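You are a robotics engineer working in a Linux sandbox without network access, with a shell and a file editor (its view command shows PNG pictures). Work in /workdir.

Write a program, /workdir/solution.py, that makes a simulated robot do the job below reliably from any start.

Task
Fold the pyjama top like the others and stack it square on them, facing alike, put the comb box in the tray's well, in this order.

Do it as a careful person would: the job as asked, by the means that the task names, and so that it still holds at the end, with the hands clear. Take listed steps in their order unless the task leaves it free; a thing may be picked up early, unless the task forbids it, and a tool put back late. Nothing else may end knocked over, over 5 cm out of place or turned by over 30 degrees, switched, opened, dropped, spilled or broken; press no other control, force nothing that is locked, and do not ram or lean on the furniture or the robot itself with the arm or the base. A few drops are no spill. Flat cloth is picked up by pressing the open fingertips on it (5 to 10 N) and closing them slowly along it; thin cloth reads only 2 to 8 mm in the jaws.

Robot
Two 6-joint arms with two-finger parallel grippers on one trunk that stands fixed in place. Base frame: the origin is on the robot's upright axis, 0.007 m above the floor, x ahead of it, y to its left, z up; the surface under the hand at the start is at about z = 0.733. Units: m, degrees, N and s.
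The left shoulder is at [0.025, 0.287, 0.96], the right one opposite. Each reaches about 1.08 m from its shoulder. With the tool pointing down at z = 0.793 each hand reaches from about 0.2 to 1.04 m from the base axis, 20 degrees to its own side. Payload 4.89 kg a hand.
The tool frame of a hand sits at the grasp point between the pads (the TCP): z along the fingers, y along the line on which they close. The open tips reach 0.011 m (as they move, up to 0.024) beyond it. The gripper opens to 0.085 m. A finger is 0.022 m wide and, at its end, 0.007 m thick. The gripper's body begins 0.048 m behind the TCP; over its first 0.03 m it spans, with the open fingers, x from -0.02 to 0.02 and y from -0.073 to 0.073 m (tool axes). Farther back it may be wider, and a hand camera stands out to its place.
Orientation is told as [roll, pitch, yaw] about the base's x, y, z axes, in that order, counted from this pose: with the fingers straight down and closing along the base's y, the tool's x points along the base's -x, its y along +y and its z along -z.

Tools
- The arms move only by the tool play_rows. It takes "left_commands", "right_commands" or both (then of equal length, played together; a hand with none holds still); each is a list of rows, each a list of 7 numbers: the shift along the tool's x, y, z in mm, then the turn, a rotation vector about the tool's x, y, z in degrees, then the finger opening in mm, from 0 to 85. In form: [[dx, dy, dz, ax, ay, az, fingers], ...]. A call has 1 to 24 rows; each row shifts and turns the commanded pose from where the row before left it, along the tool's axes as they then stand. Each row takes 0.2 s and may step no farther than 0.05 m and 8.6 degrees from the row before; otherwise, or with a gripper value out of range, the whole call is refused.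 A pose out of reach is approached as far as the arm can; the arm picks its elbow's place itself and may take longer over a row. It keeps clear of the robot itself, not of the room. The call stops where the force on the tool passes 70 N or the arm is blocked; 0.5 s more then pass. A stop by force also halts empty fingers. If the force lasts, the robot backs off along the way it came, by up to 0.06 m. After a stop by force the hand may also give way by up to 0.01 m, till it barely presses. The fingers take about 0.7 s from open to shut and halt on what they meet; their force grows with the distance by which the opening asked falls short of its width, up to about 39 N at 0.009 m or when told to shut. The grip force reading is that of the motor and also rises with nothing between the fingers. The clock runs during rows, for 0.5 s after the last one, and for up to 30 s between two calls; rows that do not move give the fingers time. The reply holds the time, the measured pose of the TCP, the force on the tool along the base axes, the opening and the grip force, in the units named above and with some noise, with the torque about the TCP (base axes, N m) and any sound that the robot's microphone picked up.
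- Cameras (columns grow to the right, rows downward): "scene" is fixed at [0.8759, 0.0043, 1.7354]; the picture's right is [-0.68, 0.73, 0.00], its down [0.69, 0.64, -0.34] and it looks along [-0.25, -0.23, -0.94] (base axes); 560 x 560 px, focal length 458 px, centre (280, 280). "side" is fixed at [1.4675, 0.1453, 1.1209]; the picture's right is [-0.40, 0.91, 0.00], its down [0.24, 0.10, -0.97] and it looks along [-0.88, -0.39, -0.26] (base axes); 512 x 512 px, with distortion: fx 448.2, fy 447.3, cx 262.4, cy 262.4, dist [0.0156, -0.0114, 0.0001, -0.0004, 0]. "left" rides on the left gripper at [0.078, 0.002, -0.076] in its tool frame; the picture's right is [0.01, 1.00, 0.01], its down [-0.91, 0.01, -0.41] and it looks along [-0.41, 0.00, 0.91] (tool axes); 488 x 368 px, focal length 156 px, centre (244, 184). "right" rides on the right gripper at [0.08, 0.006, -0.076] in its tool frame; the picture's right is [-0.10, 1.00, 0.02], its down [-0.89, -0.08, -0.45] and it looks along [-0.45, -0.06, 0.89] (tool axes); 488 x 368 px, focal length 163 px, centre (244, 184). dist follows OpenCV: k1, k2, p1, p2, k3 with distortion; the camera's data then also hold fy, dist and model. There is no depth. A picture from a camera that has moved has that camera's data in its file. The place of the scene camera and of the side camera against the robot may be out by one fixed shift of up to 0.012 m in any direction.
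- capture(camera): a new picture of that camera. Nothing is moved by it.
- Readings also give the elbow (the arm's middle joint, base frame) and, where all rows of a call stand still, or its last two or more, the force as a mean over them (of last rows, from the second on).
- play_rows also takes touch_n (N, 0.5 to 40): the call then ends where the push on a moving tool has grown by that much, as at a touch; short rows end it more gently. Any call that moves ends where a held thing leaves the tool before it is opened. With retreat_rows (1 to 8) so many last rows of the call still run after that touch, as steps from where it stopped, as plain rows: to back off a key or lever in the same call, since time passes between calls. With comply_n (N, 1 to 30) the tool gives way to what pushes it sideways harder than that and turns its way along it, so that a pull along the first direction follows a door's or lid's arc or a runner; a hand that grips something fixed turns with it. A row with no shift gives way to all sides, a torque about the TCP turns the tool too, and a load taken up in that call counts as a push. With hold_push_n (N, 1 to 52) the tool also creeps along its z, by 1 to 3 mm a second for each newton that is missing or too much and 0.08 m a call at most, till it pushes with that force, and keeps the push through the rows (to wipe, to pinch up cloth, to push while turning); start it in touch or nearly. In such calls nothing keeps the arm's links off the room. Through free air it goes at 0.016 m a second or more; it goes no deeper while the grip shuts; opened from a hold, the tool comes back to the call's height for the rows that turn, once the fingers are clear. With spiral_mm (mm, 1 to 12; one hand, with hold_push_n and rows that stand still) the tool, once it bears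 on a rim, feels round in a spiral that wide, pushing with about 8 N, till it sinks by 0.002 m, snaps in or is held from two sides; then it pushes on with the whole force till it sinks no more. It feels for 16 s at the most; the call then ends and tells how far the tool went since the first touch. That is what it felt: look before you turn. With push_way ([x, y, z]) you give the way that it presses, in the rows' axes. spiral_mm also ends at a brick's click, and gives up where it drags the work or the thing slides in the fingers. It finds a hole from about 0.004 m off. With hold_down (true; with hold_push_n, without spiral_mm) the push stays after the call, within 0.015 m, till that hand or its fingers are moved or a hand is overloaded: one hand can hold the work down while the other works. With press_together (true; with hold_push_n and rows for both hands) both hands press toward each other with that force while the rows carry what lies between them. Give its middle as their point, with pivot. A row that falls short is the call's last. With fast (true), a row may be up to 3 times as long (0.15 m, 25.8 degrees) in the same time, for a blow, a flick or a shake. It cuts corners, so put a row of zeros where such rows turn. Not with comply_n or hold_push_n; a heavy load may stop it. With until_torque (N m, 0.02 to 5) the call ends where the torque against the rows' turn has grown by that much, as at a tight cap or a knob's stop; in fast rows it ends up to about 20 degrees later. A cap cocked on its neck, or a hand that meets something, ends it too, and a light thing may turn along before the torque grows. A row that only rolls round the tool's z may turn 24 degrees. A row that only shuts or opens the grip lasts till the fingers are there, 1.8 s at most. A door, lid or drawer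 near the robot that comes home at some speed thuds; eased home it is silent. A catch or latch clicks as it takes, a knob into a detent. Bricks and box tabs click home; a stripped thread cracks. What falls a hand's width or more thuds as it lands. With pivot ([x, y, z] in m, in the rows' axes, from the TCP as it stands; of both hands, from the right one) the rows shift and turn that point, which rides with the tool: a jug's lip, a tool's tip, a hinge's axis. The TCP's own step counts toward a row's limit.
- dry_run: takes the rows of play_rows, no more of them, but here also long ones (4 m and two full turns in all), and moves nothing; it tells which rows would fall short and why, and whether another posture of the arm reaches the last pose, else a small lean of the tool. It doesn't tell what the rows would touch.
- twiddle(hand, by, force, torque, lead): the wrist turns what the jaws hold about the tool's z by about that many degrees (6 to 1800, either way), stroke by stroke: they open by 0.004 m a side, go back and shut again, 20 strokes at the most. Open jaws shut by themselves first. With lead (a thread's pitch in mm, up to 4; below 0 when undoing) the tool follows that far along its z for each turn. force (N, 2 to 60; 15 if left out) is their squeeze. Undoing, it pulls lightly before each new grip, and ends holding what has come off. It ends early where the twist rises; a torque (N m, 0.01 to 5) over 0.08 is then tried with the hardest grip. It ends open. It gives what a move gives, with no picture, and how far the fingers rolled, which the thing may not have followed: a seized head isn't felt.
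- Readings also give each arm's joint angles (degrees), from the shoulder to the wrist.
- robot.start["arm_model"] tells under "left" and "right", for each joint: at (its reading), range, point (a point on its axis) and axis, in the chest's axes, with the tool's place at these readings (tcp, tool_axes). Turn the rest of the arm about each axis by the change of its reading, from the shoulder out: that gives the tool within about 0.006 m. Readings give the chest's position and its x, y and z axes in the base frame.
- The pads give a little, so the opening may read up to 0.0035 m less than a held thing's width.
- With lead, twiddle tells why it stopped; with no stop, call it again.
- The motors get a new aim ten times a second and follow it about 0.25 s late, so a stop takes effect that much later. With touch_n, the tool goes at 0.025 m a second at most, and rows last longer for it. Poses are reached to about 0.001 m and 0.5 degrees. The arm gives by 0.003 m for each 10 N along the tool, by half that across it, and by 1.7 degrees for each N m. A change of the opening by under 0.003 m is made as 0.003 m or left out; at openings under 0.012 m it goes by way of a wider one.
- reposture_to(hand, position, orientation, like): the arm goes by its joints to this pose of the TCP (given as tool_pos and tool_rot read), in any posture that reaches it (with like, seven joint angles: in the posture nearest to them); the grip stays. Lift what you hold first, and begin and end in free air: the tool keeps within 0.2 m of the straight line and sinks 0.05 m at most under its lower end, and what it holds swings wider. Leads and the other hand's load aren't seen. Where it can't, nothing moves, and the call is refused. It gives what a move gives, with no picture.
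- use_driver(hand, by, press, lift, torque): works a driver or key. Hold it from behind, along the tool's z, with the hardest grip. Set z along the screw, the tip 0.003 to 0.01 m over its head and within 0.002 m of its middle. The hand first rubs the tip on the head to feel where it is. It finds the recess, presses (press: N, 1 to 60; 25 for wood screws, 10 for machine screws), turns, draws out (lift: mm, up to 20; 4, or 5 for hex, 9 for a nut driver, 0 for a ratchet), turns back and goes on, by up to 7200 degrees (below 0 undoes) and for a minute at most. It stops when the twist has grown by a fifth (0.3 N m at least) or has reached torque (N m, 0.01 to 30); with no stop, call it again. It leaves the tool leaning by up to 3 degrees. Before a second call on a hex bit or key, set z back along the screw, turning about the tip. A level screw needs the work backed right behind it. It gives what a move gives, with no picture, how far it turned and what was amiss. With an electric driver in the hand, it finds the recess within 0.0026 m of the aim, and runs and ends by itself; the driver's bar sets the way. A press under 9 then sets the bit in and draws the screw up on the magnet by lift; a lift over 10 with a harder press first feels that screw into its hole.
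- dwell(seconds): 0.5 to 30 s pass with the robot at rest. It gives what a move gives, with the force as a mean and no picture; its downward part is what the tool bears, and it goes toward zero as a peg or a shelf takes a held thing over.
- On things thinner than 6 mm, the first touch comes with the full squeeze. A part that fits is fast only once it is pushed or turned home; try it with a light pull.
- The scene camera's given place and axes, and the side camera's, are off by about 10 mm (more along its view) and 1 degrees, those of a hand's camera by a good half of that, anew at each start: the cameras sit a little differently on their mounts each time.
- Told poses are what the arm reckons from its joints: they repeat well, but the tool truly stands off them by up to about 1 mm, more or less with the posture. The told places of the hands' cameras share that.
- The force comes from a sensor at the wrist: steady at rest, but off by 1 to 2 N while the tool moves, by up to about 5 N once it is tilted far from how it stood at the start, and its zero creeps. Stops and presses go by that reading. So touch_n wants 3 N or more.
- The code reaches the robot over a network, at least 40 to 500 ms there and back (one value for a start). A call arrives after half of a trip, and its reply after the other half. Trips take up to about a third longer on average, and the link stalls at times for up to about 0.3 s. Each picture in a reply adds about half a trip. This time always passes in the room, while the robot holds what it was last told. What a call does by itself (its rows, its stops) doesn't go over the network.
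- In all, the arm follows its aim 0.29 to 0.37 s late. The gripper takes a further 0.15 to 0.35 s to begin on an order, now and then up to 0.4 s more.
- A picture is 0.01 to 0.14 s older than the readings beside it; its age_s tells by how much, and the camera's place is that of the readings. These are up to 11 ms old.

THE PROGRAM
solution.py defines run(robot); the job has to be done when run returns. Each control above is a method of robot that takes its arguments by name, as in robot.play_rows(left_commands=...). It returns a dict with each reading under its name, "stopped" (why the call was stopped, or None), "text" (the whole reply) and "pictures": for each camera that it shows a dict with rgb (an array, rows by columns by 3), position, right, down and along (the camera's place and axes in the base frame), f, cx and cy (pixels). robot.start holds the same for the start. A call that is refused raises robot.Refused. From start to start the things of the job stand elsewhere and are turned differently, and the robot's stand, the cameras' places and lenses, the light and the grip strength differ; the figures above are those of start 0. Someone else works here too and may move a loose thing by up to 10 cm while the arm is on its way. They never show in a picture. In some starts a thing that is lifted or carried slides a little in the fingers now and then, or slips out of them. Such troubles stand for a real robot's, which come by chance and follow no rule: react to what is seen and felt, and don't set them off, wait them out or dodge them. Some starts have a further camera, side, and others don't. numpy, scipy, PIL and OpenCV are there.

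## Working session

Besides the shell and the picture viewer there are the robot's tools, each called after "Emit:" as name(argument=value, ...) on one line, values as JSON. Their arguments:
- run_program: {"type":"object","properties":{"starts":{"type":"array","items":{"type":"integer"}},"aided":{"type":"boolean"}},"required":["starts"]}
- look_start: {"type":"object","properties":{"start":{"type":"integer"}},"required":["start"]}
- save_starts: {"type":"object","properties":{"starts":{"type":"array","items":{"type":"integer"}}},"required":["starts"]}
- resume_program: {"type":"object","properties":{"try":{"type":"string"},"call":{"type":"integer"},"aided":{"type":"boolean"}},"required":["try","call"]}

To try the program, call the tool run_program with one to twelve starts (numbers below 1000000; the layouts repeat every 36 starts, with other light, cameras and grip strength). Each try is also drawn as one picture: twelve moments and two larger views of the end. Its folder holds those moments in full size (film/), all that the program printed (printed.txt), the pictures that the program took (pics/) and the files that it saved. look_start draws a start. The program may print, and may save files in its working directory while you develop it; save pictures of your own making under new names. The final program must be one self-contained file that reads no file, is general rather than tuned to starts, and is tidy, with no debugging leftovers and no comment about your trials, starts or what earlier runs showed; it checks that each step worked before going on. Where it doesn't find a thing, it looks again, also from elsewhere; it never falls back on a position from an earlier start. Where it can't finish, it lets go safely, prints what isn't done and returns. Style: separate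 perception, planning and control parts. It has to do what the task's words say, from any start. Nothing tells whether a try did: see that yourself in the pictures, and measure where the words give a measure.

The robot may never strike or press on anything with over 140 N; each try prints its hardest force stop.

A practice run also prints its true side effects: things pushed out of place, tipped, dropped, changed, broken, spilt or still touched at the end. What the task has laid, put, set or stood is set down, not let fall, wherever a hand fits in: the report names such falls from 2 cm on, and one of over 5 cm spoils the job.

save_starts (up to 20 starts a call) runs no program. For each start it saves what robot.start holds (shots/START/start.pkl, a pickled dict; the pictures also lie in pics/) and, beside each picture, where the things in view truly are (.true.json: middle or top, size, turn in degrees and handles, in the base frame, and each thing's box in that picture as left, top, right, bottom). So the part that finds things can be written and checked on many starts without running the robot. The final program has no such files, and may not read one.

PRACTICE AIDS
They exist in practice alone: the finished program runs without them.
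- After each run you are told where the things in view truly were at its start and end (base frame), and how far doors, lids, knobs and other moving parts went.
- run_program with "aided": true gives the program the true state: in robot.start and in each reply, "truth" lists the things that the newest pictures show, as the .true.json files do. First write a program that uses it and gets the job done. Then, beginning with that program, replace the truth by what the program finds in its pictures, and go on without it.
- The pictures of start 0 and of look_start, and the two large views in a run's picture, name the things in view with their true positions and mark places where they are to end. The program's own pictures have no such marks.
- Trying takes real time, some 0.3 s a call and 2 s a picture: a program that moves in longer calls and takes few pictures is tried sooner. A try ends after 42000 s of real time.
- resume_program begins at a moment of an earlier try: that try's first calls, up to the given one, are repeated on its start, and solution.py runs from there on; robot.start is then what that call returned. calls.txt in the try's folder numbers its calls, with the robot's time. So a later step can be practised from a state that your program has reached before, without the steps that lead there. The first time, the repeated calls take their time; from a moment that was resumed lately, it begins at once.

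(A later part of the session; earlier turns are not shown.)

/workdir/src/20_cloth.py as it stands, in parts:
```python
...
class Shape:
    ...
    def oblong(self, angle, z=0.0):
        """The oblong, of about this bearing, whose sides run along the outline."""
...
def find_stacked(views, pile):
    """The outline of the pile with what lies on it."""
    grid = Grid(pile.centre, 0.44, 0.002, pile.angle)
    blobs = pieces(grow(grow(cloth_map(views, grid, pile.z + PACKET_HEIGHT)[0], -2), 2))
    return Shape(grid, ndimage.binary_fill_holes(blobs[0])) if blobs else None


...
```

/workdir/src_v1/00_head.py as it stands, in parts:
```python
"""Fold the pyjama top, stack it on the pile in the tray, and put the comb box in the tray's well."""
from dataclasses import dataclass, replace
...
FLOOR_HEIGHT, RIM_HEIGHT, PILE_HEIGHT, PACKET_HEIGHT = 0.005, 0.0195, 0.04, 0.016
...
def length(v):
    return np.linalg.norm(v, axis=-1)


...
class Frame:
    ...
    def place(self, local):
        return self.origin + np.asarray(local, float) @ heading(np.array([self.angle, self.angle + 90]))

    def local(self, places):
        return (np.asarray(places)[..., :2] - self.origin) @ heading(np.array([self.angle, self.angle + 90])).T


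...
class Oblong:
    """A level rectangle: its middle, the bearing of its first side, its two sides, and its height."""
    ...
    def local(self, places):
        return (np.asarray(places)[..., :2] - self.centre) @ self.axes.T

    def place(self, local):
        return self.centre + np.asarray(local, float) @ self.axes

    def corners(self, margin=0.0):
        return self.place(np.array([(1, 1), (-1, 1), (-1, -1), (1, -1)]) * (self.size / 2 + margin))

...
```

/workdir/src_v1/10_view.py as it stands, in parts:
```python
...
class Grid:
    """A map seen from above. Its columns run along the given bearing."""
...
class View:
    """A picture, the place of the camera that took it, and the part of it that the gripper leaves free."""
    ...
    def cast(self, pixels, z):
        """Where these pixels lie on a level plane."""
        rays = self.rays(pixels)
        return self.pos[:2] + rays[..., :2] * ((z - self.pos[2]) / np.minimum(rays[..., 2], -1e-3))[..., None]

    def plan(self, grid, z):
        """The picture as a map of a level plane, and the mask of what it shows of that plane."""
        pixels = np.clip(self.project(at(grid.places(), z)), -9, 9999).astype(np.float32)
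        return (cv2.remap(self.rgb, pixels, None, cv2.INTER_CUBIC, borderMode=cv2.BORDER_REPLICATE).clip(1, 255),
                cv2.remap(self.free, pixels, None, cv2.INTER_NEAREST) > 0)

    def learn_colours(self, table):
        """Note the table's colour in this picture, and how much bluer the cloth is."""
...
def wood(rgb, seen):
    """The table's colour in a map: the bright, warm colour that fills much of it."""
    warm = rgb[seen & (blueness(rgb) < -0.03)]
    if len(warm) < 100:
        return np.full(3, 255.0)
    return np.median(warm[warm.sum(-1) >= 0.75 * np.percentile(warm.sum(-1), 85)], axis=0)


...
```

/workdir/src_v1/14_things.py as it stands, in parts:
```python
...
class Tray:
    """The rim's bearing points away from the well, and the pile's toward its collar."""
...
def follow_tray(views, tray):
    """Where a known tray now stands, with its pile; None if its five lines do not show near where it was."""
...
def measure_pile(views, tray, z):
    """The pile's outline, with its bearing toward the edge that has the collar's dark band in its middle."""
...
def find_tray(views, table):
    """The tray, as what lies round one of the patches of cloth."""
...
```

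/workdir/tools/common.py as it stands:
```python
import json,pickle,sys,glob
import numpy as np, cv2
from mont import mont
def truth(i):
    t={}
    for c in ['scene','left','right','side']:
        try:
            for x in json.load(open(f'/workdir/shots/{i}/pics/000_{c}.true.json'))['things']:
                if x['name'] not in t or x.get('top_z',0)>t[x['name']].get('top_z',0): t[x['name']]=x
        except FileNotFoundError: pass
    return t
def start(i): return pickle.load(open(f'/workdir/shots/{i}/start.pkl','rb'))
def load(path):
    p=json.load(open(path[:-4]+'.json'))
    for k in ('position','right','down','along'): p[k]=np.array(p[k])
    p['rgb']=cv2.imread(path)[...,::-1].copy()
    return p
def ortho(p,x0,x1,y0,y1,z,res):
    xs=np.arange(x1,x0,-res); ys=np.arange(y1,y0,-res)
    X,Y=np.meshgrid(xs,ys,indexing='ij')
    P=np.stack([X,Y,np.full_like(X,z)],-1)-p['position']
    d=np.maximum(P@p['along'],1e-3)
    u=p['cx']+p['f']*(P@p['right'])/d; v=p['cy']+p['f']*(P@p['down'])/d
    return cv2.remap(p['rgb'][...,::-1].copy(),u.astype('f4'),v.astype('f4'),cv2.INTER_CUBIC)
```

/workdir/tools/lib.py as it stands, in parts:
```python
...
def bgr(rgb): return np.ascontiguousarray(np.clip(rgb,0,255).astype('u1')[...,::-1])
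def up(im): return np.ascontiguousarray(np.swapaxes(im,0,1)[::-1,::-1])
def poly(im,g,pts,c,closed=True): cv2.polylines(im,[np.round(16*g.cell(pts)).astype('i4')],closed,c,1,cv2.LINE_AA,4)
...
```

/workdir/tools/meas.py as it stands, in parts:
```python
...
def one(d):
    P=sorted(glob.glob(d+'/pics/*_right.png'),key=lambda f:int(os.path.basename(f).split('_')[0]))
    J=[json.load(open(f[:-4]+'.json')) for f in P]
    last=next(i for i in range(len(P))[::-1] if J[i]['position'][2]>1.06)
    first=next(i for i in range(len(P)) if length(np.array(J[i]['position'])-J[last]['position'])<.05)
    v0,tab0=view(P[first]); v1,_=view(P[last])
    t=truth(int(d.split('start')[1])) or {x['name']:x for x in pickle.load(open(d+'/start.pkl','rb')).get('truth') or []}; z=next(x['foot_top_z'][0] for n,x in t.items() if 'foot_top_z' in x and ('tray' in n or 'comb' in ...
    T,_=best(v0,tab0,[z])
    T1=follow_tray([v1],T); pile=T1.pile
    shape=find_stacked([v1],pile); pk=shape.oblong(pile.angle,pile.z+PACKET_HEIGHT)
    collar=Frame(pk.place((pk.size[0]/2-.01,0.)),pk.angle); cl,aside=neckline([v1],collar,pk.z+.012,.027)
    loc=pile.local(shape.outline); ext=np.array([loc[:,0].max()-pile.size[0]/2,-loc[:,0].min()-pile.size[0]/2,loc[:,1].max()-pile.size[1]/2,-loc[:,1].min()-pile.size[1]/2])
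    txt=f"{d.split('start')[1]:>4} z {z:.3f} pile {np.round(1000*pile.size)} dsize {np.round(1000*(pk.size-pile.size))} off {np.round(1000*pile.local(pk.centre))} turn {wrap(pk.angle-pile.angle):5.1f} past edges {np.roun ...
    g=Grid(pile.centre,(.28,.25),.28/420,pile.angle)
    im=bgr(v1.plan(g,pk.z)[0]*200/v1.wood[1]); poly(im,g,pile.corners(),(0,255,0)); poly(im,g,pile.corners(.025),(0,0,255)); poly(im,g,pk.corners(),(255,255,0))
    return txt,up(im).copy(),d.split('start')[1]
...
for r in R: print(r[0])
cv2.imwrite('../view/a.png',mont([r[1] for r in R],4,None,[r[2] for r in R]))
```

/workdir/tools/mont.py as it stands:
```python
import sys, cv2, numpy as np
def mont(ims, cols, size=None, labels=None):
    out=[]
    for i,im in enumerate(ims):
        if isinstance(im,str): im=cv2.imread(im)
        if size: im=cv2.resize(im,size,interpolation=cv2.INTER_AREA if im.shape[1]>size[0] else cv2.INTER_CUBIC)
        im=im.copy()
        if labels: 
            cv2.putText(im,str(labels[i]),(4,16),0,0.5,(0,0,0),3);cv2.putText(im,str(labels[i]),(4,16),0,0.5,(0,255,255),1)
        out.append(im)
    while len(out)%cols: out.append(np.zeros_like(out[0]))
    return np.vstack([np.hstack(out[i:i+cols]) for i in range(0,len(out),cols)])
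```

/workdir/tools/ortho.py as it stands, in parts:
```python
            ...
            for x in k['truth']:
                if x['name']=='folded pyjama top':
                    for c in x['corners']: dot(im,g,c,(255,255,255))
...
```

View /workdir/view/a.png

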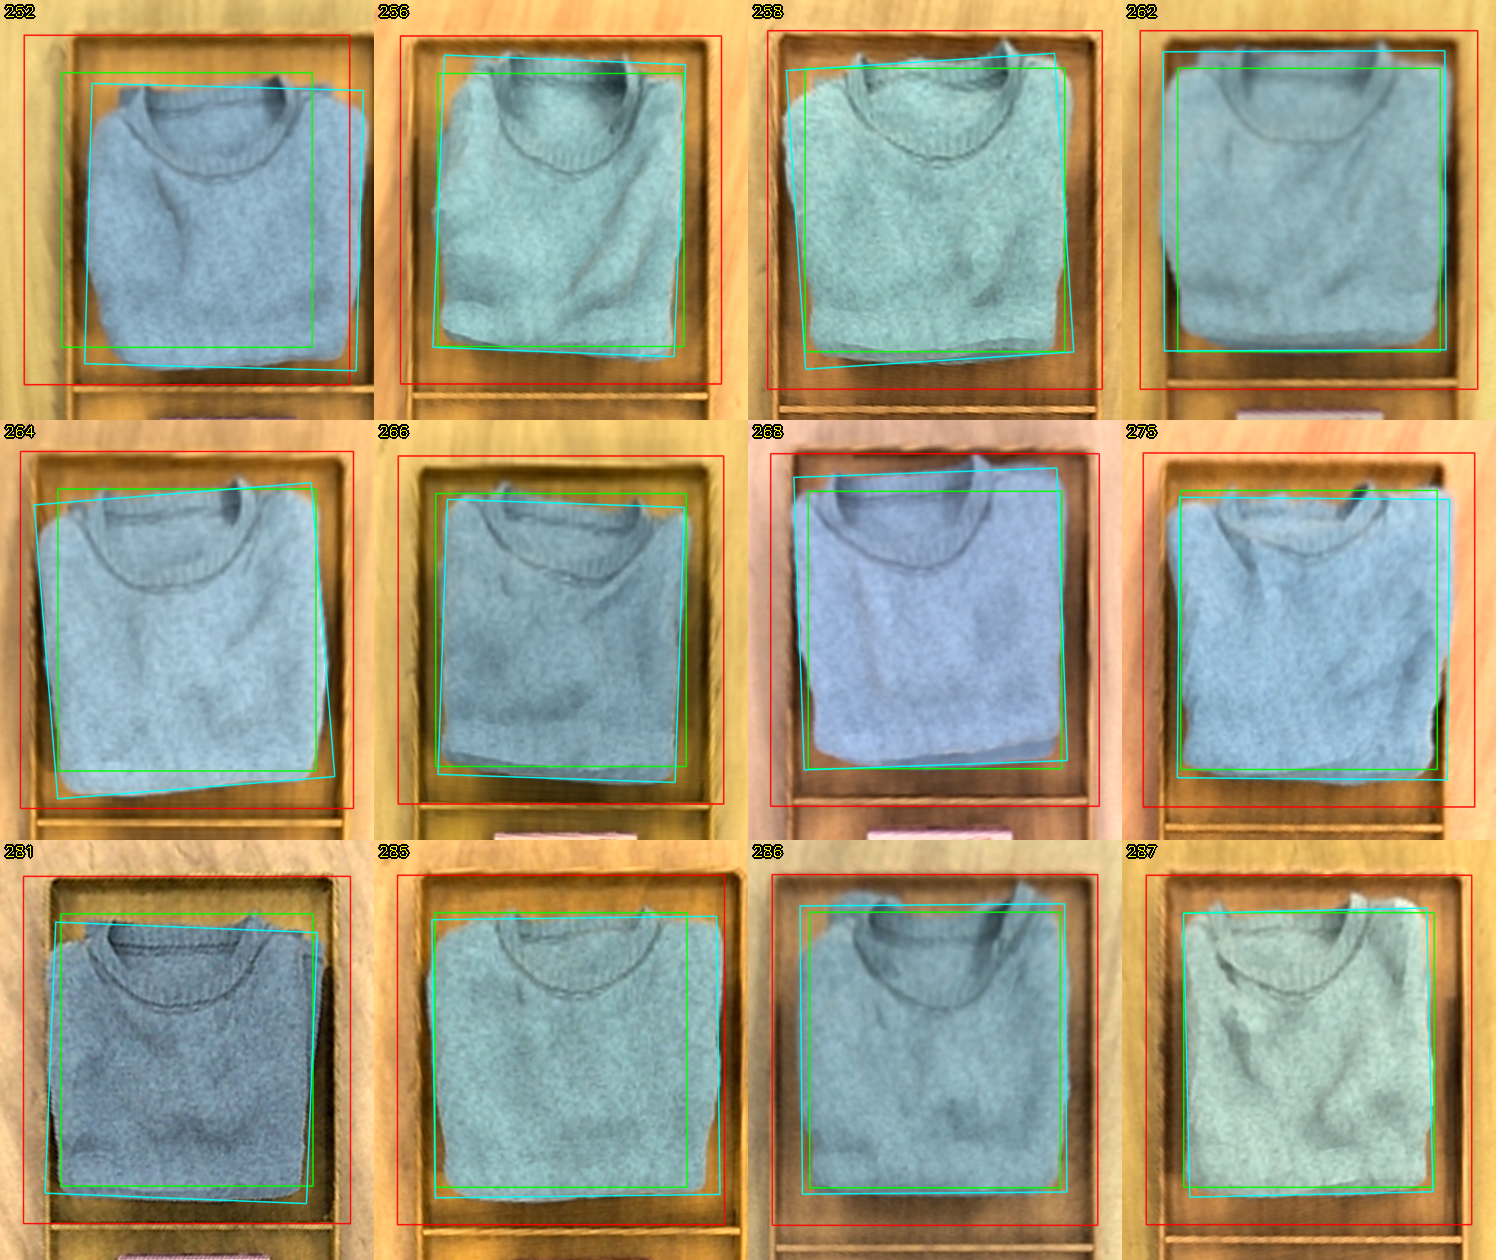

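View /workdir/view/b.png

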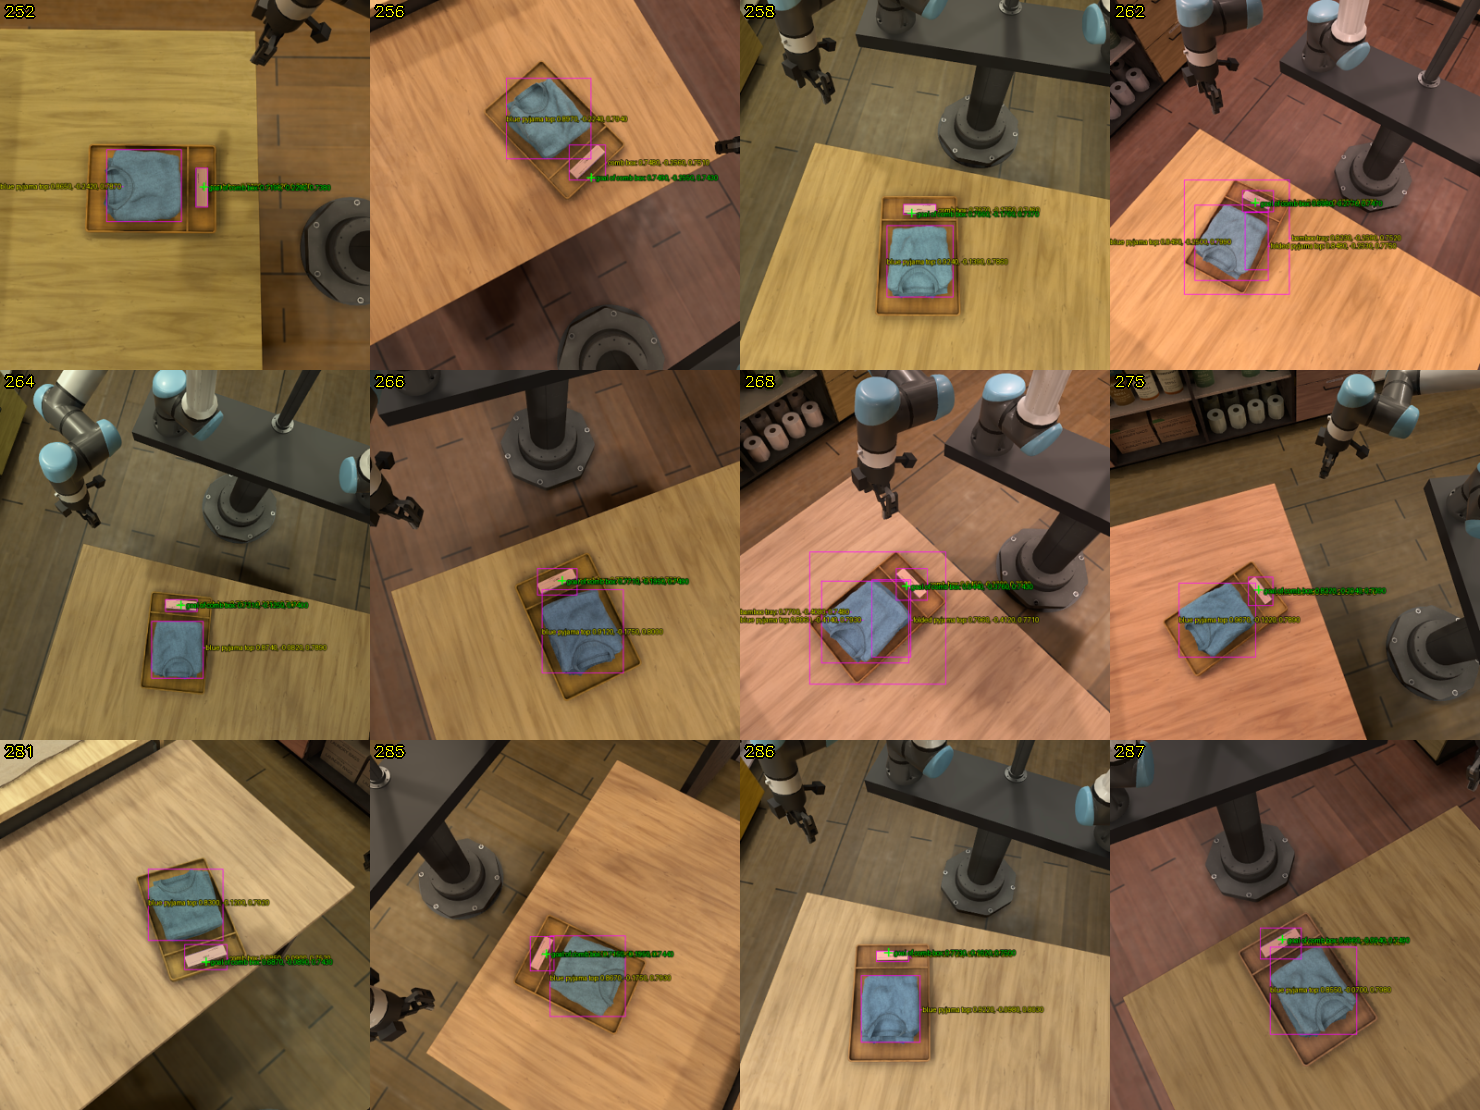

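```bash
cd /workdir/tools && cat > meas3.py <<'EOF'
# final stack against the pile's TRUE start corners, moved with the tray (true well shift)
from lib import *
import lib,json
from PIL import Image
lib.DBG=lambda *a,**k:None
def view(f):
    j=json.load(open(f[:-4]+'.json')); j['rgb']=np.array(Image.open(f).convert('RGB')); v=View(j)
    tab=Oblong(v.cast(np.array([244.,150.]),.74),0,np.array([.6,.8]),.74); v.learn_colours(tab); return v,tab
ims=[];lab=[]
for n,well_end in {252:(.719,-.229),285:(.715,-.195),281:(.687,-.089)}.items():
    d=f'/workdir/runs/034_start{n}'; t=truth(n); tr=t['bamboo tray']; z=tr['foot_top_z'][0]; w=t["tray's well"]
    shift=np.array(well_end)-w['top'][:2]; a=tr['yaw']+90
    P=sorted(glob.glob(d+'/pics/*_right.png'),key=lambda f:int(os.path.basename(f).split('_')[0]))
    J=[json.load(open(f[:-4]+'.json')) for f in P]
    last=next(i for i in range(len(P))[::-1] if J[i]['position'][2]>1.06)
    first=next(i for i in range(len(P)) if length(np.array(J[i]['position'])-J[last]['position'])<.05)
    v0,tab=view(P[first]); v,_=view(P[last])
    print(n,'tray size, one-picture fit',np.round(1000*find_tray([v0],replace(tab,z=z)).rim.size),'true',tr['size'][1::-1])
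    rim=Oblong(np.array(tr['centre'][:2])+shift,a,np.array(tr['size'][1::-1]),z+RIM_HEIGHT)
    well=Oblong(np.array(well_end),a,np.array(w['size'][::-1]),z+RIM_HEIGHT)
    p=t['folded pyjama top']; C=np.array(p['corners'])[:,:2]+shift; L=rim.local(C)
    pile=Oblong(rim.place((L.max(0)+L.min(0))/2),a,L.max(0)-L.min(0),p['top_z'])
    T=Tray(rim,well,pile); T0=follow_tray([v0],T); T0.pile=measure_pile([v0],T0,z+PILE_HEIGHT)
    for name,pl in (('true corners',follow_tray([v],T).pile),('seen pile, true tray size',follow_tray([v],T0).pile)):
        shape=find_stacked([v],pl); pk=shape.oblong(pl.angle,pl.z+PACKET_HEIGHT); loc=pl.local(shape.outline)
        print('   ',name,'pile',np.round(1000*pl.size),'top',np.round(1000*pk.size),'off',np.round(1000*pl.local(pk.centre)),'past far/left, near/right',np.round(1000*(loc.max(0)-pl.size/2)),np.round(1000*(-loc.min(0)-pl.size/2)))
    g=Grid(pl.centre,(.3,.28),.3/450,pl.angle); im=bgr(v.plan(g,pk.z)[0]*200/v.wood[1]); poly(im,g,pl.corners(),(0,255,0)); poly(im,g,pl.corners(.025),(0,0,255))
    ims.append(up(im).copy()); lab.append(str(n))
cv2.imwrite('../view/a.png',mont(ims,3,None,lab))
EOF
python3 meas3.py
```

```text
252 tray size, one-picture fit [344. 214.] true [0.346, 0.239]
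    true corners pile [198. 147.] top [184. 178.] off [-19.  10.] past far/left, near/right [-22.  27.] [14.  9.]
    seen pile, true tray size pile [183. 166.] top [187. 181.] off [-12.  -1.] past far/left, near/right [-5.  8.] [15. 12.]
285 tray size, one-picture fit [346. 235.] true [0.346, 0.246]
    true corners pile [174. 166.] top [183. 187.] off [0. 4.] past far/left, near/right [ 8. 18.] [ 8. 10.]
    seen pile, true tray size pile [183. 167.] top [185. 190.] off [-5.  2.] past far/left, near/right [-1. 18.] [10. 13.]
281 tray size, one-picture fit [340. 220.] true [0.34, 0.22]
    true corners pile [174. 166.] top [179. 173.] off [-2.  6.] past far/left, near/right [ 6. 10.] [6. 4.]
    seen pile, true tray size pile [181. 167.] top [181. 175.] off [-10.   4.] past far/left, near/right [-4.  9.] [10.  6.]
```

View /workdir/view/a.png

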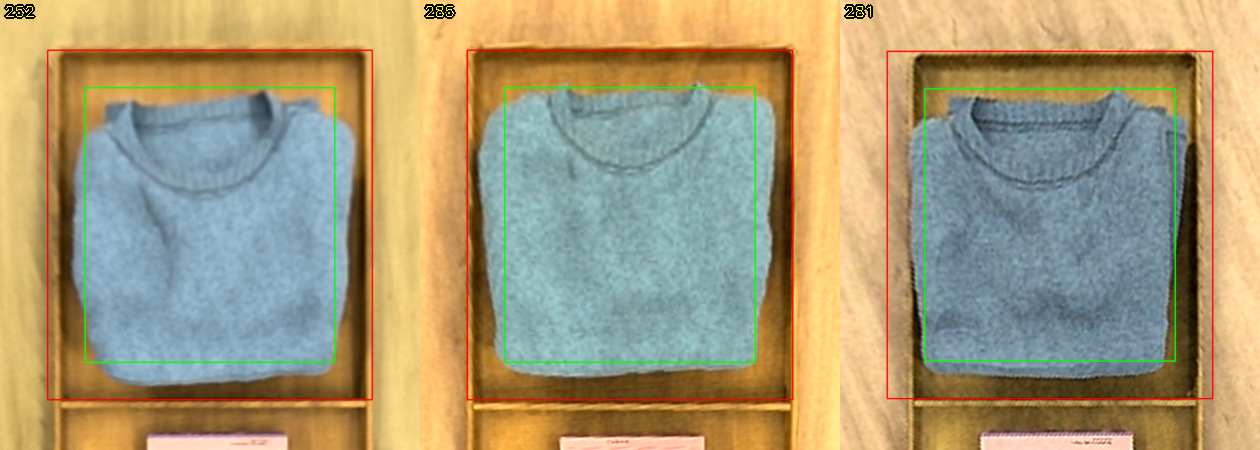

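```bash
cd /workdir && cmp solution.py runs/034_start287/solution.py && echo "solution.py is the file that was tried"; grep -n -E "DBG|LOG\(|SAY|KEEP|truth|open\(|pickle|imwrite|imread|TODO" solution.py; grep -n -E "^(import|from) |print\(" solution.py
```

```text
solution.py is the file that was tried
2:from dataclasses import dataclass, replace
3:from itertools import combinations, product
5:import cv2
6:import numpy as np
7:from scipy import ndimage, optimize
8:from scipy.spatial import cKDTree
9:from scipy.spatial.transform import Rotation
1812:        print(f"Trying again: {trouble}.")
1953:            print(f"The top is on the pile, but not quite neatly: {flaw}.")
2012:        print(f"Stopped, as {trouble}: {'; '.join(undone for _, undone in steps)}.")
```

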